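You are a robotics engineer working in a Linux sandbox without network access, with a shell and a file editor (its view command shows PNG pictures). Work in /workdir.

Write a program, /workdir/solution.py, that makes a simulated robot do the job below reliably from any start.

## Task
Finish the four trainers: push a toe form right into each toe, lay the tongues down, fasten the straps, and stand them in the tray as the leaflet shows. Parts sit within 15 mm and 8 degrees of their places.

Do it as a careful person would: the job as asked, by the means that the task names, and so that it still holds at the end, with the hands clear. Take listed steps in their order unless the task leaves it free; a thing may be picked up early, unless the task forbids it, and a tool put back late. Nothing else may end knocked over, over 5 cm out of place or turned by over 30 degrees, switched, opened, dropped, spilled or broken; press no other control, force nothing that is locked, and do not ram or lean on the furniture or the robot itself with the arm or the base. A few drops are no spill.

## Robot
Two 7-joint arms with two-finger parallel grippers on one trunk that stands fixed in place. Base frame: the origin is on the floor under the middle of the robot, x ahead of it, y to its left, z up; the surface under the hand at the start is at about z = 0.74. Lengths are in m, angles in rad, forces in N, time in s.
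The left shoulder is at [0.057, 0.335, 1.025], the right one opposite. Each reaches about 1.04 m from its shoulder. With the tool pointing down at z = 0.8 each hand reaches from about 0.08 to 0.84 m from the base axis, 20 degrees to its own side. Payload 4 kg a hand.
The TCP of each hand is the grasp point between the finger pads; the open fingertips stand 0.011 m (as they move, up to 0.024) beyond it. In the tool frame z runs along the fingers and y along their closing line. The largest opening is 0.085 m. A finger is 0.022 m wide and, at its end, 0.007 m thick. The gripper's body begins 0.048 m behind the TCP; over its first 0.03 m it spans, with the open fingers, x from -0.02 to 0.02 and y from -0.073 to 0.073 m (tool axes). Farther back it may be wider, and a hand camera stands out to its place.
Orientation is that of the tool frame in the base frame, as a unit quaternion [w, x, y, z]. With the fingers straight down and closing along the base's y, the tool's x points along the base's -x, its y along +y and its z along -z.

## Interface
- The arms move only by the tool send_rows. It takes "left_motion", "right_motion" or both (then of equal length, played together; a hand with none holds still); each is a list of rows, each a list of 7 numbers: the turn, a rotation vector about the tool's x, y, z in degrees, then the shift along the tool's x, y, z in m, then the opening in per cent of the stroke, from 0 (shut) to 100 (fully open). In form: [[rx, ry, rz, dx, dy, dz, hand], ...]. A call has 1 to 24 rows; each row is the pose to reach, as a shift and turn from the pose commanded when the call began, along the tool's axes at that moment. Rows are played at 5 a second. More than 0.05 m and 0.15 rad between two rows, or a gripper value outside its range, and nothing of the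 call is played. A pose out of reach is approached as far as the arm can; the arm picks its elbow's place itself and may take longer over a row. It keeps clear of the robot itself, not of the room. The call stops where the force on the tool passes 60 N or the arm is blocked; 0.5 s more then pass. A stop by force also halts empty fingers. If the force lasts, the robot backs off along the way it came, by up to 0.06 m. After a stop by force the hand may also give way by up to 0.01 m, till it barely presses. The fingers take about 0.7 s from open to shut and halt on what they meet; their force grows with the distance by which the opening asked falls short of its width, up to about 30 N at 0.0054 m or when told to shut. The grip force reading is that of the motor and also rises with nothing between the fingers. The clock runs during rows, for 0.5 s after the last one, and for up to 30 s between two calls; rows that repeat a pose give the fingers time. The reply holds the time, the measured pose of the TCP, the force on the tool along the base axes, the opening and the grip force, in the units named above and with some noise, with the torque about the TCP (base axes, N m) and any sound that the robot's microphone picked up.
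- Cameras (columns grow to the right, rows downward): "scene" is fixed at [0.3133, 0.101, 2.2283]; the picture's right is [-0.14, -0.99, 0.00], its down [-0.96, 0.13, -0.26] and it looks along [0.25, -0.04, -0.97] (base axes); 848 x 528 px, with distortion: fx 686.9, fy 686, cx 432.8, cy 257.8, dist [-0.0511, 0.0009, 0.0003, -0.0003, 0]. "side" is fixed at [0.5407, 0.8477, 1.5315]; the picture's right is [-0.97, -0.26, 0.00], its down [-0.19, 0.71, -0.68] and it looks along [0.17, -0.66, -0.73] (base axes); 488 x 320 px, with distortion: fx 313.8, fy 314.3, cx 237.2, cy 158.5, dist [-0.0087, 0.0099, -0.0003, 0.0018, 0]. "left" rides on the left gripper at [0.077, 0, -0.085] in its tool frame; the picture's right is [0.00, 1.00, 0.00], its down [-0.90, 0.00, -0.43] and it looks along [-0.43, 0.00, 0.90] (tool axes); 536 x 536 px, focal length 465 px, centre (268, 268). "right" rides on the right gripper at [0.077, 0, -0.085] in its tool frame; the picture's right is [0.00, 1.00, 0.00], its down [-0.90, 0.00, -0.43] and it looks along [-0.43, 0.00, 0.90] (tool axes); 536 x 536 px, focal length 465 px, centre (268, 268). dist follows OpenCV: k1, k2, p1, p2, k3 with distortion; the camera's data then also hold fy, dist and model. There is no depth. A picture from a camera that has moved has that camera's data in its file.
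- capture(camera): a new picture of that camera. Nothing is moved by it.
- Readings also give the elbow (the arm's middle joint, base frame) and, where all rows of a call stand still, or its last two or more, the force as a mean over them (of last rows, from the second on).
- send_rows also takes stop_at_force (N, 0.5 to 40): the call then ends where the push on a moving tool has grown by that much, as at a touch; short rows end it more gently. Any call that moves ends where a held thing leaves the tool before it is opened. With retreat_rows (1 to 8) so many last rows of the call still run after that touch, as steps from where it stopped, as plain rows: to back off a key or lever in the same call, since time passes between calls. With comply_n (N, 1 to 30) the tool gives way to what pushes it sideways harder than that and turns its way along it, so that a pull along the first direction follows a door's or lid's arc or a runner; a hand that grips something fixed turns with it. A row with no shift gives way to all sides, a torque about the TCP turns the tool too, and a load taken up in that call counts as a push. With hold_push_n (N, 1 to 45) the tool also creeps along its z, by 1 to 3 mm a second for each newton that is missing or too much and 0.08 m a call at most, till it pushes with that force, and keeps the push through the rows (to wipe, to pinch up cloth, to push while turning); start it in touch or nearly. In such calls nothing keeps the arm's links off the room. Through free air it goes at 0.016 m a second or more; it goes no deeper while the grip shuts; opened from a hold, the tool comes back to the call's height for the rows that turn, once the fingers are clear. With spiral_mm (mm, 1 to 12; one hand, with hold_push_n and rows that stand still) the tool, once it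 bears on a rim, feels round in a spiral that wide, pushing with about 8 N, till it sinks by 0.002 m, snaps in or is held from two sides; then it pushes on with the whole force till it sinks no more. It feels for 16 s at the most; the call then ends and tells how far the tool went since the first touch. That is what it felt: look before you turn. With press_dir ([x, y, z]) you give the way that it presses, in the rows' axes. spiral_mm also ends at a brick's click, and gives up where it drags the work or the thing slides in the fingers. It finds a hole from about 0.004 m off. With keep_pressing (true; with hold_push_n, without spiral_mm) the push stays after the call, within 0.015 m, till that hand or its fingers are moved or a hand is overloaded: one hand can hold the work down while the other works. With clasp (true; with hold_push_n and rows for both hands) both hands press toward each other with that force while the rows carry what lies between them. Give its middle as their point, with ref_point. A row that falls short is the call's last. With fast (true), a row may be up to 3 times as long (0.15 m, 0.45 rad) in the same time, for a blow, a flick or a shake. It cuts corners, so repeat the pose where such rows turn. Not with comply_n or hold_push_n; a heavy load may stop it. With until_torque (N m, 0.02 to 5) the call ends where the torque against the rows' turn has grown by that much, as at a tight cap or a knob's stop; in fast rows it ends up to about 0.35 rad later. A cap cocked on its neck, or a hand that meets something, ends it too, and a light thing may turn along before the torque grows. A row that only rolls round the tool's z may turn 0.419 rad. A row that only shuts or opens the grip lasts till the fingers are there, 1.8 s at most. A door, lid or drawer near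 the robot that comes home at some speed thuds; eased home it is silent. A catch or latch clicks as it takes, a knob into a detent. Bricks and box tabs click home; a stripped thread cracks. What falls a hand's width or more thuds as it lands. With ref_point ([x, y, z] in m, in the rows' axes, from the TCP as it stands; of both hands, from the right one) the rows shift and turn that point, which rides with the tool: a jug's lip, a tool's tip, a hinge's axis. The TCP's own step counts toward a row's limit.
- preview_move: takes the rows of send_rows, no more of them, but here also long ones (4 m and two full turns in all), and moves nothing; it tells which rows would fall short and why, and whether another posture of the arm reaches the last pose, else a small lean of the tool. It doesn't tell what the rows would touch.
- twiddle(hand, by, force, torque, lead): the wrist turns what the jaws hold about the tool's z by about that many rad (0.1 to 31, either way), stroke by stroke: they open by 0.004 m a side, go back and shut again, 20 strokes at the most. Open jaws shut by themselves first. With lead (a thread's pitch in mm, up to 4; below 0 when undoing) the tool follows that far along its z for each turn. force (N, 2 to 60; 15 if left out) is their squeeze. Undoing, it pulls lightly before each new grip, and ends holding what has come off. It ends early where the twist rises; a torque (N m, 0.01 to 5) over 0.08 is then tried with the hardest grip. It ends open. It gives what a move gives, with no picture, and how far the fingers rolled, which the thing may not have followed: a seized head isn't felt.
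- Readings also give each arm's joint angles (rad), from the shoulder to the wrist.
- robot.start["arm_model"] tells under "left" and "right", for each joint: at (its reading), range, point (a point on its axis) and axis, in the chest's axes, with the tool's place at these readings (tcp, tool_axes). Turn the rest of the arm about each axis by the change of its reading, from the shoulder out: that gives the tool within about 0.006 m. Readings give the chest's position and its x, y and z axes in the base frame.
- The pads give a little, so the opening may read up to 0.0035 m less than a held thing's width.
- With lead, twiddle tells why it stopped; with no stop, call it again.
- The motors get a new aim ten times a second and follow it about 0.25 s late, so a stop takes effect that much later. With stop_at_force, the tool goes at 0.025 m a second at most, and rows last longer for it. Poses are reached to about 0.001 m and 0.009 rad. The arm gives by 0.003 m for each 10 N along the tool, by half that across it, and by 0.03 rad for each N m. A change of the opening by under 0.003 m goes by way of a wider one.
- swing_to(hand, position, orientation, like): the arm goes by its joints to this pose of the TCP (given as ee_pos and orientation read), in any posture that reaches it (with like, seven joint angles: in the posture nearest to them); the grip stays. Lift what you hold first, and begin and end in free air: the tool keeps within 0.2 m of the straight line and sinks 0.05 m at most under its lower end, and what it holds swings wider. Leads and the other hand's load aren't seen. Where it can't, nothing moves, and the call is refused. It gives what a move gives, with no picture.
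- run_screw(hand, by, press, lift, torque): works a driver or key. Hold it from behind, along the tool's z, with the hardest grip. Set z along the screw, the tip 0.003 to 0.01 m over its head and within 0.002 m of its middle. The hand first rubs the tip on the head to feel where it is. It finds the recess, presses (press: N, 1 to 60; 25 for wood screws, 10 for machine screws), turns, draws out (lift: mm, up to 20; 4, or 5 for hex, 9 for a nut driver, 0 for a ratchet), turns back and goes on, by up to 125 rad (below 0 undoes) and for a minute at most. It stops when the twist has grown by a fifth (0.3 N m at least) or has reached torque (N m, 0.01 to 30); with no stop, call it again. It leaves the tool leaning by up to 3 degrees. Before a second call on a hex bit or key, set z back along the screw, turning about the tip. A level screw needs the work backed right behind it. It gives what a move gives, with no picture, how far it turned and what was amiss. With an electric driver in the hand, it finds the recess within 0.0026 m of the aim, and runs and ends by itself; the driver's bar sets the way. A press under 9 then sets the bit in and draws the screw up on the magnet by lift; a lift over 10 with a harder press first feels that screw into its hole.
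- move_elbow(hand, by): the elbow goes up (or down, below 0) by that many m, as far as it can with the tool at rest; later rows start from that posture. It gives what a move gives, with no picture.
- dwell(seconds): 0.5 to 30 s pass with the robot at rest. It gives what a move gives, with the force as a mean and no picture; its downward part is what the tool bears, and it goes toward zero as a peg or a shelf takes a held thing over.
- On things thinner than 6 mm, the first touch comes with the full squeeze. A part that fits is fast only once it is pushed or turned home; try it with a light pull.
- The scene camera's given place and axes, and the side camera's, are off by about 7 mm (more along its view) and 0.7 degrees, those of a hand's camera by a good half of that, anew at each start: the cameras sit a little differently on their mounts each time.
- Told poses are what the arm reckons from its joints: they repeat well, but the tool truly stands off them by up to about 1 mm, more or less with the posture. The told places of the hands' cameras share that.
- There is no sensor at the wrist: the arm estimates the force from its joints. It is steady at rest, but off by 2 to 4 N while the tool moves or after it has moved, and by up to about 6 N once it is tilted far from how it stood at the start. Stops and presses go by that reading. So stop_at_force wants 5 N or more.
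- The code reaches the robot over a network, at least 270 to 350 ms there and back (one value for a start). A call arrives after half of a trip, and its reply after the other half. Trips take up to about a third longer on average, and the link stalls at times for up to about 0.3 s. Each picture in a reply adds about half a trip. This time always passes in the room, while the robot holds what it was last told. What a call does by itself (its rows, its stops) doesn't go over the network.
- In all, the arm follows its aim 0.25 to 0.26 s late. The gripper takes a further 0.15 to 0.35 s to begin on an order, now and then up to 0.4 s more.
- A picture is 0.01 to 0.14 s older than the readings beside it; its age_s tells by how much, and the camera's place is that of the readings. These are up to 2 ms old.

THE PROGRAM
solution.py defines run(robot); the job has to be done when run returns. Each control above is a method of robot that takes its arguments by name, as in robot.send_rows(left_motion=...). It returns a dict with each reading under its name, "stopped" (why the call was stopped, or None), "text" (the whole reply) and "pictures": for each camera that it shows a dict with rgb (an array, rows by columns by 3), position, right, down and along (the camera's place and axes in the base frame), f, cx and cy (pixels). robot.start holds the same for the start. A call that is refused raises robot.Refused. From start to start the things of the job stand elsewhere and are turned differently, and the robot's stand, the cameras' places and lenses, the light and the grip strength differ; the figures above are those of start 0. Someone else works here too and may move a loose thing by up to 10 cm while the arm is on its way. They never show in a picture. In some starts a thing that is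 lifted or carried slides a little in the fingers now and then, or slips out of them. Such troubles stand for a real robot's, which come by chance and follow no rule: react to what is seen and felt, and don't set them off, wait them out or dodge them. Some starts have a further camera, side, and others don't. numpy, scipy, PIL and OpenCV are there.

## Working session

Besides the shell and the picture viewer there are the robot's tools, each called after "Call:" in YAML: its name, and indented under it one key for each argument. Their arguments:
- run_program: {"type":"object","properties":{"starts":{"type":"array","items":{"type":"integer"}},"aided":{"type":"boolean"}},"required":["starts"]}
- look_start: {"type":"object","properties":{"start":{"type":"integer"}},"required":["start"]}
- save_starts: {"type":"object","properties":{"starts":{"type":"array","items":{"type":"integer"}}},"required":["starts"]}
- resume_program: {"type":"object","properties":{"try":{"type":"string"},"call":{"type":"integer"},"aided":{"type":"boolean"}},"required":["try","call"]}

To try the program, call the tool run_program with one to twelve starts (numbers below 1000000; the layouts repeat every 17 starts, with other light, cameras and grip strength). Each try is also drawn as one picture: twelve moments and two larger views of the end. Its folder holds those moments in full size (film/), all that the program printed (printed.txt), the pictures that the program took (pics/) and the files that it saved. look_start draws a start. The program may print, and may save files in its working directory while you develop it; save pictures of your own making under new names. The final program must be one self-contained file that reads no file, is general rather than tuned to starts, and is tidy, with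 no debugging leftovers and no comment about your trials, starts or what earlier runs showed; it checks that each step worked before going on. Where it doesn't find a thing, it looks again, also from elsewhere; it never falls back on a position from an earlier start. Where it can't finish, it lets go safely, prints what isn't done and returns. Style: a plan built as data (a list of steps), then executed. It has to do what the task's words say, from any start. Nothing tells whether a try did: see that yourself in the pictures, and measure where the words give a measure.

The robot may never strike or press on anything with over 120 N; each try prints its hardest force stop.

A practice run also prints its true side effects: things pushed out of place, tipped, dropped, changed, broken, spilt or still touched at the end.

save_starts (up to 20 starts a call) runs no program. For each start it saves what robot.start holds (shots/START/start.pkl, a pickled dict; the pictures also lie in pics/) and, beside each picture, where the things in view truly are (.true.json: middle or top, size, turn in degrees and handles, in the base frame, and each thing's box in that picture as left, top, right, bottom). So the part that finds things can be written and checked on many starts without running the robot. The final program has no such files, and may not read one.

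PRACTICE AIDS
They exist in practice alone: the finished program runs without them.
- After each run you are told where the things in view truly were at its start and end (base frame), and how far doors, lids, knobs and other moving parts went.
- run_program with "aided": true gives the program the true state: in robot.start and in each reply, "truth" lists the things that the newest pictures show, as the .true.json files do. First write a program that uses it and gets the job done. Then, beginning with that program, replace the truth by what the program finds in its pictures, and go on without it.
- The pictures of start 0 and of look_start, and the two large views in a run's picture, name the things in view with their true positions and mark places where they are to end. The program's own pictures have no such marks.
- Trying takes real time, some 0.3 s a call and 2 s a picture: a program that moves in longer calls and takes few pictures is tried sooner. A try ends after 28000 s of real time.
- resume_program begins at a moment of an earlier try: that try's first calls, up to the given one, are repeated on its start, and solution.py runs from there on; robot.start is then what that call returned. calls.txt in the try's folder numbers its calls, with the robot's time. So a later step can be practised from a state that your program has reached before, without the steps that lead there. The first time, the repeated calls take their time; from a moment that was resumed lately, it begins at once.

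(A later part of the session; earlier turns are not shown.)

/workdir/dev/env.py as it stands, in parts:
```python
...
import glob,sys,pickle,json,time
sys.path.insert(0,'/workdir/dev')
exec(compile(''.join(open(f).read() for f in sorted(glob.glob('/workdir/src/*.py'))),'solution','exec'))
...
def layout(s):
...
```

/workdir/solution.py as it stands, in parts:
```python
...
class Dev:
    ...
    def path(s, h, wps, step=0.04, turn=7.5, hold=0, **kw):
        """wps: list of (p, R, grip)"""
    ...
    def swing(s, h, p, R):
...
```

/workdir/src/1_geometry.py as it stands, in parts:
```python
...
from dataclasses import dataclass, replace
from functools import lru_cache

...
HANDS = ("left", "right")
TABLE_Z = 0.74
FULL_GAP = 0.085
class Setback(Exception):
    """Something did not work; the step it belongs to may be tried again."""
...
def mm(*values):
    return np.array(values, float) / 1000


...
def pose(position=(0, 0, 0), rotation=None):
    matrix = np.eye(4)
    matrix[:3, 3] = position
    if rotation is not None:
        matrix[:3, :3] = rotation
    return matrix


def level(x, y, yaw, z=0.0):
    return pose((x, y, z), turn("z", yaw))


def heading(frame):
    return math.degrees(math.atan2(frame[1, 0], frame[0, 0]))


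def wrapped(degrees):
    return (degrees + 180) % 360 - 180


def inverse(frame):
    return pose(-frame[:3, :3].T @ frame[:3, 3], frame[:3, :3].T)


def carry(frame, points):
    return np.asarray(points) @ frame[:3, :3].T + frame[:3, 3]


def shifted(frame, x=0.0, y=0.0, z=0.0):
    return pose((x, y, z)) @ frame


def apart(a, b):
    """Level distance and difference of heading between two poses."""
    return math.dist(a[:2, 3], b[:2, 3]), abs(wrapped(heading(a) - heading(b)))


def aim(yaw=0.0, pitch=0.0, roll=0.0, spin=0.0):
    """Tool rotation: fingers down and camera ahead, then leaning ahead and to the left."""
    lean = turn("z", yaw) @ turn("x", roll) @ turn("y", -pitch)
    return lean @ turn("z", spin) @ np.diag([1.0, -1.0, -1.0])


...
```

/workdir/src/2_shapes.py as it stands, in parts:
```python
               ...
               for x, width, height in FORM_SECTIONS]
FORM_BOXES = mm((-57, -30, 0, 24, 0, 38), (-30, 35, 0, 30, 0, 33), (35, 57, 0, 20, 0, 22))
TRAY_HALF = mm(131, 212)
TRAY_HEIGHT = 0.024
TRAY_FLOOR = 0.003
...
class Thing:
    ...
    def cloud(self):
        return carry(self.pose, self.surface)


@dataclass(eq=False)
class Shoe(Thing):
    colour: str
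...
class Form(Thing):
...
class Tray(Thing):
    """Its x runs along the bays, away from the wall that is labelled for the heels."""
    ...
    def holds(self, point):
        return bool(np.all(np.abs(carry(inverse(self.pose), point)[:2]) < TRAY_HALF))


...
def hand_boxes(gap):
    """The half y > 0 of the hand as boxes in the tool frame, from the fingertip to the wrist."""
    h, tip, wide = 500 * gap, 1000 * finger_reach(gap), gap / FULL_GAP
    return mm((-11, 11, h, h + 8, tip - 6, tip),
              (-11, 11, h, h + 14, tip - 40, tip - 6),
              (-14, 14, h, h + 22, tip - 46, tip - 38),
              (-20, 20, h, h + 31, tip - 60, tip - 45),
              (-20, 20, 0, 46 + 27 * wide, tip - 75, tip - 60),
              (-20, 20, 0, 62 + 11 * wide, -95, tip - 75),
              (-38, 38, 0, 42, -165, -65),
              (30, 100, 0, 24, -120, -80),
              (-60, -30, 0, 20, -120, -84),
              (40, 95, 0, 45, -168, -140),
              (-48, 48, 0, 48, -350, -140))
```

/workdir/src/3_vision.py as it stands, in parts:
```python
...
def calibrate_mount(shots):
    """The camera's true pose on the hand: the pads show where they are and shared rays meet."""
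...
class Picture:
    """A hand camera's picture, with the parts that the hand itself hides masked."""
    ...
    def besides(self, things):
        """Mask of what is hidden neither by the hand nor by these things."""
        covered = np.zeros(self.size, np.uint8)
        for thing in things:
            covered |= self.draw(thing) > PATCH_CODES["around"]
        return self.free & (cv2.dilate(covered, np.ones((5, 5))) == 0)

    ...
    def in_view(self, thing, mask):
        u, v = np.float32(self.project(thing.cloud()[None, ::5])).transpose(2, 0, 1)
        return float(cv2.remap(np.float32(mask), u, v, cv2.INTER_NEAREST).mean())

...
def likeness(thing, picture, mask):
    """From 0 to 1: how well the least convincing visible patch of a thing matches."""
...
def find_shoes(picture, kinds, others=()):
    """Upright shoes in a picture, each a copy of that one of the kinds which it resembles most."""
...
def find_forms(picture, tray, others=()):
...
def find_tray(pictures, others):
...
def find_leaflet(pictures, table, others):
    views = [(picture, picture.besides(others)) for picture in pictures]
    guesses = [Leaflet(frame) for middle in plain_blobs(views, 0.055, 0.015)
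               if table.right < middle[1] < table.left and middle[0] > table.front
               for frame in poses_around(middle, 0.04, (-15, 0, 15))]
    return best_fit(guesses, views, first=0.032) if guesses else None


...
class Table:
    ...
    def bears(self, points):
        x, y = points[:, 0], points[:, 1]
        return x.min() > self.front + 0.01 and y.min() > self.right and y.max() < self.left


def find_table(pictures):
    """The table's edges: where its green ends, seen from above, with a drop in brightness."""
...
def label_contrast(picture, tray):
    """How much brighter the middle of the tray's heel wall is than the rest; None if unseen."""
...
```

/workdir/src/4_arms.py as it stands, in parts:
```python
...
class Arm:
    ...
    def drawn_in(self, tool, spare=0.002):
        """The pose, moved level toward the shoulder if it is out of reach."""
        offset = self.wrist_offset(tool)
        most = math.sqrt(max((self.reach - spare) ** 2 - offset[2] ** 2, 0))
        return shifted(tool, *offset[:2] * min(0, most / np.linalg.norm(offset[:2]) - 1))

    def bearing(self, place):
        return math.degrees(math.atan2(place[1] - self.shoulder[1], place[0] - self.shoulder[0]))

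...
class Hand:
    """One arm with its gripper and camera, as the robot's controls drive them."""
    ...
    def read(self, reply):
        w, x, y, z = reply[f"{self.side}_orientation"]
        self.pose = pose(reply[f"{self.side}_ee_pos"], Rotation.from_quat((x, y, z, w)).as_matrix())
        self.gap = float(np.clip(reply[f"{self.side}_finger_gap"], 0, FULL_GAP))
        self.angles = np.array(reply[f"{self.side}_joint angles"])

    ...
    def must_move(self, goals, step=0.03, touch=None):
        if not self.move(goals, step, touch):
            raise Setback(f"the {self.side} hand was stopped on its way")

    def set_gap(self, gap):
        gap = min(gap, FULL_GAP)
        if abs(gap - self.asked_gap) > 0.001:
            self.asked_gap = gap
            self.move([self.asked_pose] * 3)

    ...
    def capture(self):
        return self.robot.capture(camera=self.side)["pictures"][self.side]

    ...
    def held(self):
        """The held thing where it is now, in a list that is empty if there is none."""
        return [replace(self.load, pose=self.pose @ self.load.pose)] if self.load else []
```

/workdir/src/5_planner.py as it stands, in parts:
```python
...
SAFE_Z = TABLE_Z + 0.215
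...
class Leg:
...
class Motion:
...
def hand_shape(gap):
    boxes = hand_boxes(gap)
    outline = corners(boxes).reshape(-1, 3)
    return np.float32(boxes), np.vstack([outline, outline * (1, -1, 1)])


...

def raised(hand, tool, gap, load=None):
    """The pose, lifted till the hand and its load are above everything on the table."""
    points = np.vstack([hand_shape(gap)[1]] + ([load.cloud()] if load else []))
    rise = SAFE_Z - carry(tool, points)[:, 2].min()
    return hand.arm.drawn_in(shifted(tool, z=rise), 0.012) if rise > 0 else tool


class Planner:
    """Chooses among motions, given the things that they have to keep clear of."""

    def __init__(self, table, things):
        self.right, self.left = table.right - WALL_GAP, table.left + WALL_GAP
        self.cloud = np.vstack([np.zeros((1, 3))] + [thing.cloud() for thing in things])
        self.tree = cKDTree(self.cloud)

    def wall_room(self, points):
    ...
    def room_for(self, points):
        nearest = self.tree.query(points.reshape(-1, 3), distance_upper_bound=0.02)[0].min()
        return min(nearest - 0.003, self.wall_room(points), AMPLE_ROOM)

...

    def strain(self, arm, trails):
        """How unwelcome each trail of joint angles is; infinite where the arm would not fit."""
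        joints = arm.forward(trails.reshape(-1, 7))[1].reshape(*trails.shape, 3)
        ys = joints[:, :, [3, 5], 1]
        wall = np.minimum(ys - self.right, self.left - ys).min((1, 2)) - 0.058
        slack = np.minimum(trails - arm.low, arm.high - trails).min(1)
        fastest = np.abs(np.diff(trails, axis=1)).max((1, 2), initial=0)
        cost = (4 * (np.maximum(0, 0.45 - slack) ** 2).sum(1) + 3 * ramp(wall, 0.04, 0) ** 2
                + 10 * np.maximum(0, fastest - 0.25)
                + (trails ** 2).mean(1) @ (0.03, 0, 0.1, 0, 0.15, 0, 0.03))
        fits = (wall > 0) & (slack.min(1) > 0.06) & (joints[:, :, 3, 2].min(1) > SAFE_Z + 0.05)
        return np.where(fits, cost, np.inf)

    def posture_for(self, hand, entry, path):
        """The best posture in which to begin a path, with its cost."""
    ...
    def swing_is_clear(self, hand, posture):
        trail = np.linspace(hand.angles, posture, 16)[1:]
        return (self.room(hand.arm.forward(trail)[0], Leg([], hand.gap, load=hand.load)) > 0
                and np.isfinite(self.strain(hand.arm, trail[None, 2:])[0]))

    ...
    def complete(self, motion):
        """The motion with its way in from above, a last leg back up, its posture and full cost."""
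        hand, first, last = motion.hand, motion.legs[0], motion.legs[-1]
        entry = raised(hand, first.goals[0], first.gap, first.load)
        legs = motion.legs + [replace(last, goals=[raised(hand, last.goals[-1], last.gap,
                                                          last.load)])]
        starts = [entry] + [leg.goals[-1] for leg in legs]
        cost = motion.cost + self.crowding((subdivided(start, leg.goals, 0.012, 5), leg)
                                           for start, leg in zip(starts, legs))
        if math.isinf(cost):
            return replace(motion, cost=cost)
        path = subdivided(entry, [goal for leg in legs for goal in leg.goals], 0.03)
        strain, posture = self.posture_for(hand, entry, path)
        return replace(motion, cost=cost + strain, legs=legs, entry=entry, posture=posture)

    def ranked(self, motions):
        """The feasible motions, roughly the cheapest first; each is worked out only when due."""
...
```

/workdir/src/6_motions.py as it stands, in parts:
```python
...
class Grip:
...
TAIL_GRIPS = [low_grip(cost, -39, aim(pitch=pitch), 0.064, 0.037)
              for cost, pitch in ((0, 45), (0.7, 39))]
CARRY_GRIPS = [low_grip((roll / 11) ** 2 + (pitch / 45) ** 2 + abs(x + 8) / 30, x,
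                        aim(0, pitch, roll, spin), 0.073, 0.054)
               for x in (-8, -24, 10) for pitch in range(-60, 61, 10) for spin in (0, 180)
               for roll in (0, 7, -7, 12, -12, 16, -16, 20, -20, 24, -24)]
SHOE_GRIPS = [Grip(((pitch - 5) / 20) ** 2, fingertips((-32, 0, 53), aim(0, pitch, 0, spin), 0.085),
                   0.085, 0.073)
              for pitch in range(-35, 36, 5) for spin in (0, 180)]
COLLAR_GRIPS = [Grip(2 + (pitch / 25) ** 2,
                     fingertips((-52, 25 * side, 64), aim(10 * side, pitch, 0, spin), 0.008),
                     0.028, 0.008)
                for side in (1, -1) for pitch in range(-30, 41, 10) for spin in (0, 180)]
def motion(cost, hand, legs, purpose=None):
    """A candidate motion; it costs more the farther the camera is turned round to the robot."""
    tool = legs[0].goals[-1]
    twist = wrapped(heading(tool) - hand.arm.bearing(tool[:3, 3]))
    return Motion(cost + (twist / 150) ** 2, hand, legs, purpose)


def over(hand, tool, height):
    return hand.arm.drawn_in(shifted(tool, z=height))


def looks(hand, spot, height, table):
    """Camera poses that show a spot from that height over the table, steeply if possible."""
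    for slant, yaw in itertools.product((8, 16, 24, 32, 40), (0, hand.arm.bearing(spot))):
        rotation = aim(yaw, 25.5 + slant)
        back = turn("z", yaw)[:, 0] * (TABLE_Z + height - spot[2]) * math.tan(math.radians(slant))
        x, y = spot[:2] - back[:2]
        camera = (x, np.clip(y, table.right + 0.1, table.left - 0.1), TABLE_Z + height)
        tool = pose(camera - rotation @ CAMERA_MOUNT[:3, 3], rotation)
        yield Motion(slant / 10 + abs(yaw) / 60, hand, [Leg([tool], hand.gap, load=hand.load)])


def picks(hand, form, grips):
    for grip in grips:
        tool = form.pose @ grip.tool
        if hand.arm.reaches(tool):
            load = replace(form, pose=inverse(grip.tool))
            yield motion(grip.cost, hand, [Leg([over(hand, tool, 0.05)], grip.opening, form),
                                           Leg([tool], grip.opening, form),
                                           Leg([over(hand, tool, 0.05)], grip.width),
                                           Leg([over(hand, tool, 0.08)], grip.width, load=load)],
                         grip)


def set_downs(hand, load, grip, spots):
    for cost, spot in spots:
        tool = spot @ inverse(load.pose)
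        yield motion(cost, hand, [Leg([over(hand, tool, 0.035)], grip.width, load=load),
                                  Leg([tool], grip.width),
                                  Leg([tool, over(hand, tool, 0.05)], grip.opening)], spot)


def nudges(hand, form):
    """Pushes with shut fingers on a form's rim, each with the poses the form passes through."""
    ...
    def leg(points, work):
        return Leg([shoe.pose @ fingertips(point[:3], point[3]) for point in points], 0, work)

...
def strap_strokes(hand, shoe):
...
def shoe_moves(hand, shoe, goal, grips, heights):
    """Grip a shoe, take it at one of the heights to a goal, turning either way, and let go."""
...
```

```bash
cd /workdir; python3 - <<'PY'
s=open('src/5_planner.py').read()
a=s.index('def raised('); b=s.index('class Planner')
s=s[:a]+s[b:]
s=s.replace('''    def strain(self, arm, trails):''','''    def raised(self, hand, tool, leg):
        """The pose, lifted over everything on the table and kept well off the walls."""
        points = carry(tool, np.vstack([hand_shape(leg.gap)[1]]
                                       + ([leg.load.cloud()] if leg.load else [])))
        aside = (max(0, self.right + 0.03 - points[:, 1].min())
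                 + min(0, self.left - 0.03 - points[:, 1].max()))
        rise = max(0, SAFE_Z - points[:, 2].min())
        return hand.arm.drawn_in(shifted(tool, 0, aside, rise), 0.012)

    def strain(self, arm, trails):''')
s=s.replace('''        entry = raised(hand, first.goals[0], first.gap, first.load)
        legs = motion.legs + [replace(last, goals=[raised(hand, last.goals[-1], last.gap,
                                                          last.load)])]
''','''        entry = self.raised(hand, first.goals[0], first)
        legs = motion.legs + [replace(last, goals=[self.raised(hand, last.goals[-1], last)])]
''')
open('src/5_planner.py','w').write(s)
s=open('src/2_shapes.py').read()
s=s.replace('''(-11, 11, h, h + 8, tip - 6, tip),
              (-11, 11, h, h + 14, tip - 40, tip - 6),''','''(-11, 11, h, h + 8, tip - 10, tip),
              (-11, 11, h, h + 14, tip - 40, tip - 10),''')
s=s.replace('''FORM_BOXES = mm((-57, -30, 0, 24, 0, 38), (-30, 35, 0, 30, 0, 33), (35, 57, 0, 20, 0, 22))
''','')
open('src/2_shapes.py','w').write(s)
s=open('src/6_motions.py').read()
s=s.replace('''                        aim(0, pitch, roll, spin), 0.073, 0.054)
               for x in (-8, -24, 10) for pitch in range(-60, 61, 10) for spin in (0, 180)''','''                        aim(0, pitch, roll, spin), width + 0.017, width)
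               for x, width in ((-8, 0.056), (-24, 0.053), (10, 0.056))
               for pitch in range(-60, 61, 10) for spin in (0, 180)''')
s=s.replace("Leg([tool, over(hand, tool, 0.05)], grip.opening)], spot)","Leg([tool, over(hand, tool, 0.05)], grip.width + 0.012)], spot)")
open('src/6_motions.py','w').write(s)
PY
cat > src/7_bench.py <<'EOF'
# ------------------------------------------------------------------- what is on the table

# The leaflet's order of the bays, from the left as seen from the heel side.
BAY_ORDER = [("blue", -1), ("blue", 1), ("green", -1), ("green", 1)]
LEAST_LIKENESS = {Shoe: 0.62, Form: 0.70, Tray: 0.72}


class Bench:
    """Where the things are believed to be. Forms that are in a shoe or a hand are not listed."""

    def __init__(self):
        self.table = self.tray = self.leaflet = None
        self.shoes, self.forms = [], []
        self.missing = set()

    def things(self, *but):
        return [thing for thing in (*self.shoes, *self.forms, self.tray, self.leaflet)
                if thing and thing not in but]

    def planner(self, *but):
        return Planner(self.table, self.things(*but))

    def loose(self, *but):
        return [thing for thing in (*self.shoes, *self.forms)
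                if thing not in but and thing not in self.missing]

    def discover(self, pictures):
        """Add what these pictures show and is not known yet. True once everything is found."""
        self.table = find_table(pictures)
        for picture in pictures:
            known = {(shoe.colour, shoe.side) for shoe in self.shoes}
            for shoe in find_shoes(picture, [Shoe(None, *kind) for kind in BAY_ORDER], self.shoes):
                if (shoe.colour, shoe.side) not in known:
                    known.add((shoe.colour, shoe.side))
                    self.shoes.append(shoe)
        self.tray = self.tray or find_tray(pictures, self.shoes)
        for picture in pictures:
            self.forms += [form for form in find_forms(picture, self.tray, self.loose())
                           if self.table.bears(form.pose[None, :2, 3])]
        if self.tray:
            self.leaflet = find_leaflet(pictures, self.table, self.things(self.leaflet))
        return len(self.shoes) == len(BAY_ORDER) <= len(self.forms) and bool(self.tray)

    def track(self, picture, held):
        """Bring the things that a picture shows up to date, and return them."""
        seen = []
        for thing in (*self.loose(), self.tray):
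            mask = picture.besides(self.loose(thing) + held)
            if picture.in_view(thing, picture.free if thing is self.tray else mask) < 0.6:
                continue
            fitted = fit(thing, [(picture, mask)], 0.032 if thing is self.tray else 0.004)[1]
            if likeness(fitted, picture, mask) > LEAST_LIKENESS[type(thing)]:
                thing.pose = fitted.pose
                self.missing.discard(thing)
                seen.append(thing)
            else:
                self.missing.add(thing)
        return seen + self.rediscover(picture, held)

    def rediscover(self, picture, held):
        seen = []
        for thing in [thing for thing in self.things() if thing in self.missing]:
            others = self.loose() + held
            if isinstance(thing, Shoe):
                found = find_shoes(picture, [thing], others)
            elif isinstance(thing, Form):
                found = find_forms(picture, self.tray, others)
            else:
                found = list(filter(None, [find_tray([picture], others)]))
                found += [Tray(tray.pose @ level(0, 0, 180)) for tray in found]
            if found:
                thing.pose = min(found, key=lambda new: np.dot(apart(new.pose, thing.pose),
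                                                               (1, 0.001))).pose
                self.missing.discard(thing)
                seen.append(thing)
        return seen


EOF
cat > src/8_worker.py <<'EOF'
# ---------------------------------------------------------------------------------- the work

class Worker:
    def __init__(self, robot):
        self.hands = [Hand(robot, side) for side in HANDS]
        self.bench = Bench()
        self.bench.table = Table(0.0, *(hand.arm.shoulder[1] * 1.4 for hand in self.hands[::-1]))

    # Getting about

    def rise(self, hand):
        goal = self.bench.planner().raised(hand, hand.asked_pose, Leg([], hand.gap, load=hand.load))
        rise = goal[2, 3] - hand.pose[2, 3]
        if rise > 0.01:
            hand.must_move([over(hand, hand.asked_pose, rise), goal], 0.02)

    def travel(self, hand, goal, posture):
        planner = self.bench.planner()
        self.rise(hand)
        if planner.swing_is_clear(hand, posture) and hand.swing(goal, posture):
            return
        resting = planner.posture_for(hand, hand.rest, [])[1]
        if not (planner.swing_is_clear(hand, resting) and hand.swing(hand.rest, resting)):
            hand.must_move([pose(hand.rest[:3, 3], hand.asked_pose[:3, :3])])
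            hand.swing(hand.rest, resting)
        if not (planner.swing_is_clear(hand, posture) and hand.swing(goal, posture)):
            hand.must_move([goal])

    def retire(self, hand):
        if math.dist(hand.pose[:3, 3], hand.rest[:3, 3]) > 0.02:
            self.travel(hand, hand.rest, self.bench.planner().posture_for(hand, hand.rest, [])[1])

    def begin(self, chosen, what):
        """Take the hand to the start of a motion, with the other hand out of its way."""
        if not chosen:
            raise Setback(f"found no way to {what}")
        for other in self.hands:
            if other is not chosen.hand:
                self.retire(other)
        if not chosen.hand.load:
            self.rise(chosen.hand)
            chosen.hand.set_gap(chosen.legs[0].gap)
        self.travel(chosen.hand, chosen.entry, chosen.posture)
        return chosen.hand, [leg.goals for leg in chosen.legs]

    def best(self, family, thing, *details, hands=None):
        return self.bench.planner(thing).best(
            option for hand in hands or self.hands for option in family(hand, thing, *details))

    # Looking

    def face(self, spot, height, hands=None):
        holding = [hand for hand in self.hands if hand.load]
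        options = [replace(option, cost=option.cost + 2 * abs(spot[1] - hand.pose[1, 3]))
                   for hand in hands or holding or self.hands
                   for option in looks(hand, np.asarray(spot), height, self.bench.table)]
        return self.begin(self.bench.planner().best(options), "look there")[0]

    def survey_spots(self, thorough):
        for hand in self.hands:
            y = hand.arm.shoulder[1]
            spots = [(0.76, 0.1), (0.78, y + 0.1), (0.72, y)]
            if thorough:
                spots = [(0.95, y - 0.1), (0.95, y + 0.25), (0.65, y + 0.3), (0.62, y - 0.1)]
            yield from ((hand, (*spot, TABLE_Z)) for spot in spots)

    def survey(self):
        """Calibrate the hand cameras and find the table and everything on it."""
        shots = []
        for thorough in (False, True):
            shots += [(hand, self.face(spot, 0.55, [hand]).capture())
                      for hand, spot in self.survey_spots(thorough)]
            for hand in self.hands:
                hand.mount = calibrate_mount([shot for by, shot in shots if by is hand])
            if self.bench.discover([Picture(shot, by.mount, FULL_GAP) for by, shot in shots]):
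                break
        if not self.bench.tray:
            raise Setback("the tray was not found")
        self.read_label()

    def read_label(self):
        """Turn the tray's frame round if the wall that faces the robot bears no label."""
        tray = self.bench.tray
        for distance in (0.30, 0.25, 0.35):
            hand = self.begin(self.bench.planner().best(
                option for hand in self.hands for option in label_looks(hand, tray, distance)),
                "read the tray's label")[0]
            contrast = label_contrast(hand.picture(), tray)
            if contrast and not 1.12 < contrast < 1.35:
                break
        if not contrast:
            raise Setback("the tray's wall could not be seen")
        if contrast < 1.22:
            tray.pose = tray.pose @ level(0, 0, 180)

    def show(self, spot, height):
        hand = self.face(spot, height)
        picture = hand.picture()
        return picture, self.bench.track(picture, hand.held())

    def search(self, thing):
        """Look for a thing round where it was, then over the whole table."""
        spots = [spot for thorough in (False, True) for _, spot in self.survey_spots(thorough)]
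        spots.sort(key=lambda spot: math.dist(spot, thing.pose[:3, 3]))
        return any(thing in self.show(spot, 0.52)[1] for spot in [thing.pose[:3, 3], *spots])

    def look_at(self, thing):
        """A picture from right over a thing, with the thing's pose brought up to date."""
        for _ in range(3):
            if thing in self.bench.missing and not self.search(thing):
                break
            before = thing.pose
            height = {Form: 0.34, Shoe: 0.39, Tray: 0.55}[type(thing)]
            picture, seen = self.show(thing.cloud().mean(0), height)
            if thing not in seen:
                self.bench.missing.add(thing)
            elif apart(before, thing.pose)[0] < 0.03:
                return picture
        raise Setback(f"lost sight of the {thing}")

    def glance(self, hand, thing):
        """Make sure from close by that a thing is still where the hand is heading for it."""
        picture = hand.picture()
        mask = picture.besides(self.bench.loose(thing) + hand.held())
        if picture.in_view(thing, mask) > 0.2 and likeness(thing, picture, mask) < 0.0:
            raise Setback(f"the {thing} has moved")

    # Toe forms

    def feel_hold(self, hand, width):
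        """Make sure that the fingers still have their load; else it is somewhere below."""
        if abs(hand.gap - width) > 0.6 * width:
            self.let_go(hand, lost=True)
            raise Setback(f"the {hand.side} hand holds nothing")

    def let_go(self, hand, lost=False):
        for thing in hand.held():
            floor = TRAY_FLOOR if self.bench.tray.holds(thing.pose[:3, 3]) else 0
            resting = level(*thing.pose[:2, 3], heading(thing.pose), TABLE_Z + floor)
            if isinstance(thing, Form):
                self.bench.forms.append(thing)
            else:
                thing = next(shoe for shoe in self.bench.shoes if str(shoe) == str(thing))
            thing.pose = resting
            if lost:
                self.bench.missing.add(thing)
        hand.load = None

    def pick_form(self, form, chosen):
        hand, (hover, down, lift, clear, leave) = self.begin(chosen, "pick up a toe form")
        hand.must_move(hover)
        self.glance(hand, form)
        if not hand.move(down, 0.005, touch=8) and hand.pose[2, 3] > down[-1][2, 3] + 0.004:
            raise Setback("the fingers came down on something")
        hand.set_gap(0)
        hand.load = Form(inverse(chosen.purpose.tool))
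        self.bench.forms.remove(form)
        hand.must_move(lift, 0.012)
        self.feel_hold(hand, chosen.purpose.width)
        hand.must_move(clear + leave)

    def set_form_down(self, chosen):
        hand, (hover, down, away, leave) = self.begin(chosen, "set the toe form down")
        hand.must_move(hover)
        self.feel_hold(hand, chosen.legs[0].gap)
        hand.move(down, 0.005, touch=6)
        hand.set_gap(max(hand.gap + 0.01, chosen.legs[2].gap))
        self.let_go(hand)
        hand.must_move(away[1:], 0.012)
        hand.must_move(leave)

    def tray_spots(self, planner, user):
        """Free places in the tray for a form; cheap where the user can take it by its tail."""
        spots = []
        for bay, x, yaw in itertools.product(range(4), (-0.05, 0, 0.05), (0, 18, -18, 180, 162, 198)):
            form = Form(self.bench.tray.bay(bay) @ level(x, 0, yaw))
            if planner.room_for(form.cloud()) > 0.006:
                pick = planner.best(picks(user, form, TAIL_GRIPS))
                spots.append((pick.cost if pick else 7 + 10 * (form.pose[0, 3] - 0.6), form.pose))
        return spots

    def stage_form(self, form, user):
        """Move a form into the tray, turned for a better grip. False if it cannot be gripped."""
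        planner = self.bench.planner(form)
        spots = self.tray_spots(planner, user)
        options = (option for hand in self.hands for option in picks(hand, form, CARRY_GRIPS))
        pairs = [(pick, planner.best(set_downs(pick.hand, pick.legs[-1].load, pick.purpose, spots)))
                 for pick in itertools.islice(planner.ranked(options), 12)]
        pairs = [(pick, down) for pick, down in pairs if down]
        if not pairs:
            return False
        pick, down = min(pairs, key=lambda pair: 2 * pair[0].cost + pair[1].cost)
        self.pick_form(form, pick)
        self.set_form_down(down)
        return True

    def grip_cost(self, planner, form, hands):
        pick = planner.best(option for hand in hands for option in picks(hand, form, CARRY_GRIPS))
        return pick.cost if pick else 10 + 5 * min(
            math.dist(hand.arm.shoulder, form.pose[:3, 3])
            + abs(math.sin(math.radians(heading(form.pose) - hand.arm.bearing(form.pose[:3, 3]))))
            for hand in hands)

    def plan_nudge(self, form):
        """The push after which a form is easiest to grip, with the cost of both together."""
        planner = self.bench.planner(form)
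        hand = min(self.hands, key=lambda hand: math.dist(hand.arm.shoulder, form.pose[:3, 3]))
        room = min(planner.room_for(form.cloud()), 0.004)
        pushes = []
        for _, options in itertools.groupby(nudges(hand, form), lambda option: id(option.purpose)):
            options = list(options)
            trail = [Form(frame) for frame in options[0].purpose]
            if all(planner.room_for(at.cloud()) >= room and self.bench.table.bears(at.cloud())
                   for at in trail[1:]) and (push := planner.best(options)):
                pushes.append(replace(push, cost=0.5 * push.cost
                                      + self.grip_cost(planner, trail[-1], [hand])))
        return min(pushes, key=lambda push: push.cost, default=None)

    def nudge_form(self, form, chosen):
        hand, (hover, down, push, away, leave) = self.begin(chosen, "get at a toe form")
        hand.must_move(hover)
        self.glance(hand, form)
        hand.must_move(down, 0.005, touch=8)
        if hand.move(push, 0.005, touch=8):
            hand.must_move(away, 0.012)
            hand.must_move(leave)

    def fetch_form(self, hand):
        """Get a form into the hand by its tail, turning or moving it first where need be."""
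        def effort(form):
            planner = self.bench.planner(form)
            if form in self.bench.missing:
                return 30
            if planner.best(picks(hand, form, TAIL_GRIPS)):
                return -2
            return -1 if self.bench.tray.holds(form.pose[:3, 3]) else self.grip_cost(planner, form, [hand])

        for _ in range(8):
            if not self.bench.forms:
                break
            form = min(self.bench.forms, key=effort)
            self.look_at(form)
            pick = self.best(picks, form, TAIL_GRIPS, hands=[hand])
            if pick:
                return self.pick_form(form, pick)
            if not self.stage_form(form, hand):
                self.nudge_form(form, self.plan_nudge(form))
        raise Setback("got no toe form into the hand")

    def put_form_in(self, shoe):
        hand = self.best(insertions, shoe, NOMINAL_HOLD).hand
        self.fetch_form(hand)
        self.look_at(shoe)
        self.feel_hold(hand, 0.037)
        hand, (hover, down, away, leave) = self.begin(
            self.best(insertions, shoe, hand.load, hands=[hand]), f"reach into the {shoe}")
        hand.must_move(hover[:1])
        self.glance(hand, shoe)
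        hand.must_move(hover[1:], 0.012)
        hand.move(down, 0.005, touch=20)
        self.feel_hold(hand, 0.037)
        hand.set_gap(hand.gap + 0.0085)
        hand.load = None
        hand.must_move(away, 0.01)
        hand.must_move(leave)

    # Work on a shoe

    def stroke(self, shoe, family, force):
        hand, (lead, stroke, away, leave) = self.begin(self.best(family, shoe), f"work on the {shoe}")
        hand.must_move(lead)
        self.glance(hand, shoe)
        hand.move(stroke, 0.005, touch=force)
        hand.must_move(away, 0.012)
        hand.must_move(leave)

    def fill(self, shoe):
        self.make_room(shoe)
        self.put_form_in(shoe)
        self.look_at(shoe)
        self.stroke(shoe, form_pushes, 15)
        shoe.filled = True

    def lay_tongue(self, shoe):
        self.make_room(shoe)
        self.stroke(shoe, tongue_strokes, 7)
        shoe.tongue_down = True

    def fasten_strap(self, shoe):
        self.make_room(shoe)
        self.stroke(shoe, strap_strokes, 9)
        shoe.strapped = True

    # Moving shoes

    def move_shoe(self, shoe, chosen):
        hand, (hover, down, lift, way, lower, away, leave) = self.begin(chosen, f"move the {shoe}")
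        grip = chosen.purpose[0]
        hand.must_move(hover)
        self.glance(hand, shoe)
        hand.must_move(down, 0.005, touch=12)
        hand.set_gap(0)
        hand.load = replace(shoe, pose=inverse(grip.tool))
        for goals, step in ((lift, 0.012), (way + lower[:1], 0.015)):
            self.feel_hold(hand, grip.width)
            hand.must_move(goals, step)
        self.feel_hold(hand, grip.width)
        hand.move([shifted(lower[-1], z=-0.002)], 0.005, touch=7)
        hand.set_gap(grip.opening)
        self.let_go(hand)
        hand.must_move(away[1:], 0.012)
        hand.must_move(leave)

    def work_cost(self, planner, shoe):
        """The cost of the work that is left to do on a shoe where it stands."""
        families = [] if shoe.filled else [partial(insertions, load=NOMINAL_HOLD), form_pushes]
        families += [] if shoe.tongue_down else [tongue_strokes]
        families += [] if shoe.strapped else [
            lambda hand, at: strap_strokes(hand, replace(at, tongue_down=True))]
        families += [lambda hand, at: shoe_moves(hand, replace(at, tongue_down=True, strapped=True),
                                                 at.pose, SHOE_GRIPS, [0.04])]
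        worst = 0
        for family in families:
            chosen = planner.best(option for hand in self.hands for option in family(hand, shoe))
            if not chosen:
                return math.inf
            worst = max(worst, chosen.cost)
        return worst

    def make_room(self, shoe):
        """Slide a shoe to a place nearby if the work cannot be done where it stands."""
        planner = self.bench.planner(shoe)
        if math.isfinite(self.work_cost(planner, shoe)):
            return
        yaw = heading(shoe.pose)
        changes = sorted((math.hypot(x, y, straighten * yaw) / 40, x, y, straighten)
                         for x in range(-120, 61, 20) for y in range(-90, 91, 15)
                         for straighten in (0, 0.5, 1))
        moves = []
        for cost, x, y, straighten in changes:
            there = replace(shoe, pose=level(*(shoe.pose[:2, 3] + mm(x, y)), yaw * (1 - straighten),
                                             TABLE_Z))
            if planner.room_for(there.cloud()) < 0.006 or not self.bench.table.bears(there.cloud()):
                continue
            cost += self.work_cost(planner, there)
            if math.isfinite(cost):
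                move = (self.best(shoe_moves, shoe, there.pose, SHOE_GRIPS, (0.008, 0.04))
                        or self.best(shoe_moves, shoe, there.pose, COLLAR_GRIPS, (0,)))
                moves += [(cost + move.cost, move)] if move else []
            if len(moves) == 15:
                break
        self.move_shoe(shoe, min(moves, key=lambda entry: entry[0], default=(0, None))[1])
        self.look_at(shoe)

    def bay_of(self, shoe):
        return self.bench.tray.bay(BAY_ORDER.index((shoe.colour, shoe.side)))

    def stands_in_bay(self, shoe):
        distance, angle = apart(shoe.pose, self.bay_of(shoe))
        return distance < 0.008 and angle < 4

    def plan_carry(self, shoe):
        """The move into the shoe's bay, or into another bay from which that one can be reached."""
        planner, goal = self.bench.planner(shoe), self.bay_of(shoe)

        def move(start, end):
            return planner.best(option for hand in self.hands for option in shoe_moves(
                hand, replace(shoe, pose=start), end, SHOE_GRIPS, (0.04, 0.125)))

        direct = move(shoe.pose, goal)
        if direct:
            return direct
        stops = [self.bench.tray.bay(bay) @ level(0, 0, yaw) for bay in range(4) for yaw in (0, 180)]
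        relays = [(first.cost + second.cost, first) for stop in stops
                  if planner.room_for(replace(shoe, pose=shifted(stop, z=0.03)).cloud()) > 0
                  and (first := move(shoe.pose, stop)) and (second := move(stop, goal))]
        return min(relays, key=lambda entry: entry[0], default=(0, None))[1]

    def put_in_tray(self, shoe):
        self.look_at(self.bench.tray)
        self.move_shoe(shoe, self.plan_carry(shoe))

    def recover(self):
        """After a setback: put down what the hands hold and bring them up."""
        for hand in self.hands:
            if hand.load:
                hand.set_gap(hand.gap + 0.012)
                self.let_go(hand, lost=True)
            self.rise(hand)


EOF
cat > src/9_plan.py <<'EOF'
# ---------------------------------------------------------------------------------- the plan

@dataclass
class Step:
    words: str
    shoe: Shoe
    act: object
    is_done: object


def make_plan(worker):
    """The task's steps in its order, each for all the shoes."""
    shoes = sorted(worker.bench.shoes, key=lambda shoe: -shoe.pose[1, 3])

    def stretch(shoe):
        hand = min(worker.hands, key=lambda hand: math.dist(hand.arm.shoulder, shoe.pose[:3, 3]))
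        return math.dist(hand.arm.shoulder, worker.bay_of(shoe)[:3, 3])

    stages = [("toe form in the {}", shoes, worker.fill, lambda shoe: shoe.filled),
              ("tongue of the {} down", shoes, worker.lay_tongue, lambda shoe: shoe.tongue_down),
              ("strap of the {} fastened", shoes, worker.fasten_strap, lambda shoe: shoe.strapped),
              ("{} in its bay", sorted(shoes, key=stretch, reverse=True), worker.put_in_tray,
               worker.stands_in_bay)]
    return [Step(words.format(shoe), shoe, act, is_done)
            for words, order, act, is_done in stages for shoe in order]


def carry_out(worker, step, tries=4):
    for attempt in range(tries + 1):
        try:
            worker.look_at(step.shoe)
            if step.is_done(step.shoe):
                return True
            if attempt < tries:
                step.act(step.shoe)
        except Setback as setback:
            print(f"{step.words}: {setback}")
            worker.recover()
    return False


def run(robot):
    worker = Worker(robot)
    worker.survey()
    for step in make_plan(worker):
        if not carry_out(worker, step):
            print(f"not done: {step.words}")
    for hand in worker.hands:
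        worker.retire(hand)
EOF
python3 - <<'PY'
s=open('/workdir/src/6_motions.py').read()
s=s.replace('''def picks(hand''','''def label_looks(hand, tray, distance):
    spot = carry(tray.pose, (-TRAY_HALF[0], 0, 0.01))
    for slant, yaw in itertools.product((35, 28), (0, 20, -20, 35, -35)):
        rotation = aim(heading(tray.pose) + yaw, slant + 14)
        camera = spot - aim(heading(tray.pose) + yaw, slant)[:, 2] * (distance + 0.1)
        tool = pose(camera - rotation @ CAMERA_MOUNT[:3, 3], rotation)
        yield Motion((35 - slant) / 10 + abs(yaw) / 40, hand, [Leg([tool], FULL_GAP)])


def picks(hand''')
s=s.replace('''        yield Motion(slant / 10 + abs(yaw) / 60, hand, [Leg([tool], hand.gap, load=hand.load)])
''','''        leg = Leg([tool], hand.gap if hand.load else FULL_GAP, load=hand.load)
        yield Motion(slant / 10 + abs(yaw) / 60, hand, [leg])
''')
s=s.replace('''        x, y = spot[:2] - back[:2]
''','''        x, y = spot[:2] - back[:2]
        if hand.load:
            y -= math.copysign(0.36 * (height - 0.05), y)
''')
s=s.replace('''CARRY_GRIPS = [''','''NOMINAL_HOLD = Form(inverse(TAIL_GRIPS[0].tool))
CARRY_GRIPS = [''')
open('/workdir/src/6_motions.py','w').write(s)
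s=open('/workdir/src/1_geometry.py').read()
s=s.replace('import lru_cache','import lru_cache, partial')
open('/workdir/src/1_geometry.py','w').write(s)
s=open('/workdir/src/2_shapes.py').read()
s=s.replace('''        return carry(self.pose, self.surface)
''','''        return carry(self.pose, self.surface)

    def __str__(self):
        return type(self).__name__.lower()
''')
open('/workdir/src/2_shapes.py','w').write(s)
PY
cat > dev/log.py <<'EOF'


# ======================= development logging (not part of the solution) =======================
import pickle as _pk, copy as _cp, time as _tm, traceback as _tb, sys as _sys
class _Spy:
    def __init__(s, r): s.r = r; s.start = r.start; s.Refused = r.Refused; s.n = 0; s.t = 0; s.truth = []; s.prev = {}; s.worker = None
    def __getattr__(s, name):
        f = getattr(s.r, name)
        def call(**kw):
            s.n += 1
            try: rep = f(**kw)
            except s.r.Refused as e:
                print(f'   #{s.n} REFUSED {name} {e}'); raise
            s.t = rep.get('t', s.t)
            if rep.get('truth'): s.truth = rep['truth']; s.watch()
            odd = [l for l in rep['text'].split('\n') if l and not l.startswith(('left_', 'right_', 'chest', 't:', 'stops so')) and 'joints allow' not in l]
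            if name != 'capture' and (odd or rep['stopped']):
                h = kw.get('hand') or ('left' if 'left_motion' in kw else 'right')
                print(f'   #{s.n} {name}', ' | '.join(odd)[:260], rep[h + '_contact_force'])
            if name == 'capture':
                w = s.worker; h = [h for h in w.hands if h.side == kw['camera']][0]
                stack = [f.name for f in _tb.extract_stack()][::-1]
                tag = '<'.join(n for n in stack[1:stack.index('run')] if n not in ('capture', 'picture', 'call', 'show', 'wrapper', '<listcomp>', '<genexpr>'))
                dump = lambda t: (type(t).__name__, dict(vars(t)))
                _pk.dump(dict(tag=tag, t=s.t, shot={k: v for k, v in rep['pictures'][h.side].items() if k != 'rgb'}, side=h.side, mount=h.mount, gap=h.gap, load=dump(h.load) if h.load else None, things=[dump(t) for t in w.bench.things()], truth=s.truth), open(f'cap_{s.n:03d}.pkl', 'wb'))
            return rep
        return call
    def watch(s):
        k = 0
        for t in s.truth:
            if 'yaw' not in t: continue
            key = t['name']
            if key == 'toe form':
                key += str(k); k += 1
                if sum(u['name'] == 'toe form' for u in s.truth) < 4: continue
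            p = np.array(t['centre']); q = s.prev.get(key); s.prev[key] = p
            if q is not None and np.linalg.norm(p - q) > 0.006 and q[2] < 0.80 and p[2] < 0.80:
                print(f'      #{s.n} TRUE MOVE {key} {q} -> {p} yaw {t["yaw"]} tilt {t["tilt"]}')
    def about(s, thing):
        name = {'form': 'toe form', 'tray': 'pair tray'}.get(str(thing), str(thing))
        out = f'{thing} ({thing.pose[0,3]:.3f},{thing.pose[1,3]:.3f},{heading(thing.pose):.0f})'
        ts = [t for t in s.truth if t['name'] == name]
        if not ts: return out
        t = min(ts, key=lambda t: math.dist(t['centre'][:2], thing.pose[:2, 3])); T = level(*t['centre'][:2], t['yaw'] + 90, 0.74)
        out += ' err(%.1f,%.1f,%.1f) z%.3f tilt%s' % (*(thing.pose[:2, 3] - T[:2, 3]) * 1000, wrapped(heading(thing.pose) - heading(T)), t['foot_top_z'][0], t['tilt'])
        if isinstance(thing, Shoe):
            out += ' T/S ' + str([k['now'] for part in ('tongue', 'strap') for k in s.truth if k['name'] == name[:-7] + part])
            for f in s.truth:
                if f['name'] == 'toe form' and math.dist(f['centre'], t['centre']) < 0.075:
                    out += f" form {np.round(carry(inverse(T), f['centre']) * 1000)} tilt {f['tilt']}"
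        return out
def _wrap(name, spy):
    f = getattr(Worker, name)
    def show(a):
        if isinstance(a, Motion):
            R = a.legs[0].goals[-1]; g = a.purpose[0] if isinstance(a.purpose, tuple) else a.purpose
            return f'[{a.hand.side} cost {a.cost:.1f} at {np.round(R[:3,3],3)} yaw {heading(R):.0f} tilt {math.degrees(math.acos(-R[2,2])):.0f} roll {math.degrees(math.asin(R[2,1])):.0f}]'
        return getattr(a, 'side', None) if isinstance(a, Hand) else getattr(a, '__name__', str(a))
    def wrapper(self, *a, **k):
        if name not in ('look_at', 'inspect'): print(f'#{spy.n} t{spy.t:.0f} {name}', *[show(x) for x in a if not isinstance(x, np.ndarray)])
        r = f(self, *a, **k)
        if name == 'look_at': print(f'  #{spy.n} saw', spy.about(a[0]))
        if name == 'pick_form': print('     gap', a[1].hand.gap)
        return r
    setattr(Worker, name, wrapper)
_run = run
def run(robot):
    spy = _Spy(robot); init = Worker.__init__
    def spied(self, r): spy.worker = self; init(self, r)
    Worker.__init__ = spied
    for n in ('look_at', 'pick_form', 'set_form_down', 'nudge_form', 'put_form_in', 'stroke', 'move_shoe', 'search', 'recover', 'read_label', 'right_shoe', 'right_form'):
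        if hasattr(Worker, n): _wrap(n, spy)
    try: _run(spy)
    except Exception: print(_tb.format_exc())
    print('END', spy.n, 'calls', spy.t, 's; cpu', round(_tm.process_time()))
    print(' ' * 1400 + '.')
EOF
cat > dev/build.sh <<'EOF'
#!/bin/bash
# build.sh [log] : concatenates src/ into solution.py, with the development logging if asked
cd /workdir; cat src/*.py > solution.py; for x in "$@"; do cat dev/$x.py >> solution.py; done; python3 -c "import ast;ast.parse(open('solution.py').read())" && wc -l solution.py
EOF
chmod +x dev/build.sh; dev/build.sh log
cat > dev/plantest.py <<'PY'
import sys; sys.path.insert(0,'/workdir/dev')
from env import *
c=lambda m: ' - ' if m is None else f'{m.hand.side[0]}{m.cost:.1f}'
for s in map(int,sys.argv[1:]):
    R,shoes,forms,tray,table=layout(s); W=Worker(R); B=W.bench; B.table,B.shoes,B.forms,B.tray=table,shoes,forms,tray
    o=[]; t0=time.time()
    W.look_at=lambda t:None
    def pick(f,m): o.append('P'+c(m)); B.forms.remove(f)
    def down(m): o.append('D'+c(m)); B.forms.append(Form(m.purpose))
    def nudge(f,m): o.append('N'+c(m)); f.pose=m.purpose[-1]
    def mv(sh,m): o.append('M'+c(m)+f'[{m.purpose[0].width*1000:.0f},{apart(sh.pose,m.purpose[1])[0]*1000:.0f},h{(m.legs[3].goals[0][2,3]-m.legs[1].goals[0][2,3])*1000:.0f}]'); sh.pose=m.purpose[1]
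    W.pick_form,W.set_form_down,W.nudge_form,W.move_shoe=pick,down,nudge,mv
    plan=make_plan(W)
    for st in plan[:4]:
        W.make_room(st.shoe); W.fetch_form(W.best(insertions,st.shoe,NOMINAL_HOLD).hand); o.append('|')
    t1=time.time()
    for sh in shoes: sh.filled=sh.tongue_down=sh.strapped=True
    for st in plan[-4:]:
        while not W.stands_in_bay(st.shoe): W.put_in_tray(st.shoe)
    print(s,' '.join(o),f'{t1-t0:.0f}s {time.time()-t1:.0f}s',flush=True)
PY
python3 dev/plantest.py $(seq 0 16)
```

```text
1771 solution.py
0 Pl0.3 Dl3.7 Pl1.1 | Pl0.5 Dl1.4 Pl0.7 | Pr1.9 Dr2.4 Pr0.7 | Pr5.5 Dr3.2 Pr0.8 | Mr1.3[73,390,h125] Mr1.1[73,147,h40] Ml2.0[73,418,h125] Ml1.1[73,168,h40] 4s 0s
1 Pl2.3 | Pl5.6 Dl2.8 Pl0.6 | Pr0.0 | Pr6.4 Dr2.8 Pr0.8 | Mr1.3[73,407,h125] Mr1.1[73,130,h40] Ml2.1[73,414,h125] Ml1.1[73,123,h40] 2s 0s
2 Pl0.2 Dl1.4 Pl0.7 | Pl1.8 Dl2.5 Pl0.6 | Pr0.0 | Pr1.9 Dr2.5 Pr0.8 | Mr1.4[73,414,h125] Mr1.1[73,142,h40] Ml2.1[73,406,h125] Ml1.1[73,141,h40] 3s 0s
3 Pl2.0 Dl7.7 Pl1.8 Dl3.2 Pl0.6 | Pl3.4 Dl2.0 Pl0.6 | Pr1.5 Dr4.3 Pr0.9 | Pr1.8 Dr2.5 Pr0.7 | Mr1.3[73,394,h125] Mr1.1[73,127,h40] Ml2.0[73,451,h125] Ml1.1[73,159,h40] 4s 0s
4 Pl0.0 | Pl4.1 Dl3.0 Pl0.7 | Pr2.1 Dr7.9 Pl1.2 Dl3.1 Pr0.6 | Pr4.5 Dr2.0 Pr0.6 | Mr1.5[73,356,h125] Mr1.1[73,140,h40] Ml2.1[73,448,h125] Ml1.1[73,136,h40] 4s 0s
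5 Pl0.0 | Pl4.5 Dl2.8 Pl0.7 | Pr4.8 Dr3.2 Pr0.9 | Pr5.3 Dr4.0 Pr1.2 | Mr1.4[73,406,h125] Mr1.1[73,149,h40] Ml2.0[73,356,h125] Ml1.1[73,126,h40] 3s 0s
6 Pl4.5 Dl2.8 Pl0.8 | Pl5.4 Dl3.7 Pl0.8 | Pr0.5 Dr1.5 Pr0.8 | Nr3.9 Pr3.1 Dr2.3 Pr0.6 | Mr1.4[73,369,h125] Mr1.1[73,137,h40] Ml2.0[73,387,h125] Ml1.1[73,121,h40] 5s 0s
7 Pl0.1 | Pr2.0 Dr8.2 Pl1.7 Dl3.4 Pl0.9 | Pr1.8 | Nl4.4 Pl4.2 Dl2.8 Pr0.6 | Mr0.4[73,252,h40] Ml1.4[73,208,h37] Mr1.7[73,378,h40] Ml1.6[73,104,h37] Ml1.4[73,448,h125] Mr1.4[73,0,h37] Ml3.1[73,464,h125] 4s 3s
8 Pl0.4 Dl8.7 Pl0.7 Dl2.7 Pl0.7 | Pr1.1 Dr1.3 Pl0.7 | Pr6.3 Dr1.7 Pr0.6 | Nl2.7 Pl1.3 Dl8.1 Pl1.2 Dl3.3 Pr0.9 | Mr1.5[73,387,h125] Mr1.1[73,129,h40] Ml2.1[73,415,h125] Ml1.1[73,143,h40] 6s 0s
9 Pl0.9 Dl7.2 Pl0.8 Dl3.1 Pl0.6 | Pl2.5 Dl2.5 Pl0.6 | Pr2.6 Dr2.7 Pr0.7 | Pr4.4 Dr2.8 Pr1.0 | Mr1.3[73,370,h125] Mr1.1[73,125,h40] Ml2.2[73,486,h125] Ml1.1[73,141,h40] 5s 0s
10 Pl1.0 Dl8.1 Pl1.2 Dl3.1 Pl0.6 | Pl5.7 Dl2.9 Pl0.8 | Pr1.2 Dr8.1 Pl1.1 Dl3.5 Pr0.9 | Pr5.8 Dr4.2 Pr1.2 | Mr1.4[73,403,h125] Mr1.1[73,158,h40] Ml2.4[73,432,h125] Ml1.1[73,135,h40] 5s 0s
11 Pl1.4 Dl1.5 Pl0.6 | Pl4.0 Dl3.3 Pl0.6 | Pr1.8 Dr3.3 Pr1.0 | Pr3.9 Dr2.8 Pr0.7 | Mr1.3[73,385,h125] Mr1.1[73,150,h40] Ml2.0[73,375,h125] Ml1.1[73,136,h40] 4s 0s
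12 Pl0.9 Dl3.7 Pl1.1 | Pl1.8 Dl2.3 Pl0.6 | Pr2.0 Dr2.4 Pr0.6 | Mr3.5[8,45,h0] Pr3.9 Dr3.0 Pr0.8 | Mr1.3[73,401,h125] Mr1.1[73,170,h40] Ml2.0[73,410,h125] Ml1.1[73,147,h40] 7s 0s
13 Pl0.5 Dl8.7 Pl0.6 Dl2.8 Pl0.7 | Pr1.3 Dr8.2 Pl1.1 Dl3.5 Pl0.8 | Pr2.9 Dr3.0 Pr0.9 | Nl4.6 Pl3.9 Dl3.6 Pr0.8 | Mr1.4[73,367,h125] Mr1.1[73,145,h40] Ml2.0[73,389,h125] Ml1.1[73,133,h40] 6s 0s
14 Pl3.9 Dl7.6 Pl1.2 Dl3.1 Pl0.6 | Pl4.3 Dl7.2 Pr1.0 Dr3.0 Pl0.6 | Pr1.8 Dr2.5 Pr0.9 | Mr0.5[73,30,h8] Pr1.7 Dr2.4 Pr0.7 | Mr1.4[73,367,h125] Mr1.1[73,125,h40] Ml2.0[73,415,h125] Ml1.1[73,149,h40] 8s 0s
15 Pl0.1 | Pl0.5 Dl7.9 Pr0.7 Dr2.4 Pl0.6 | Pr0.2 | Mr0.1[73,30,h8] Pl1.2 Dl7.3 Pr1.0 Dr3.1 Pr0.7 | Ml2.3[73,447,h40] Mr2.9[73,497,h40] Ml2.3[73,448,h125] Ml2.9[73,472,h125] 6s 0s
16 Pl2.5 Dl1.9 Pl0.6 | Pl4.1 Dl2.7 Pl0.6 | Pr5.0 Dr1.8 Pr0.6 | Nr1.7 Pr1.2 Dr7.7 Pl1.2 Dl3.3 Pr0.9 | Mr1.3[73,396,h125] Mr1.1[73,156,h40] Ml2.0[73,434,h125] Ml1.1[73,148,h40] 6s 0s
```

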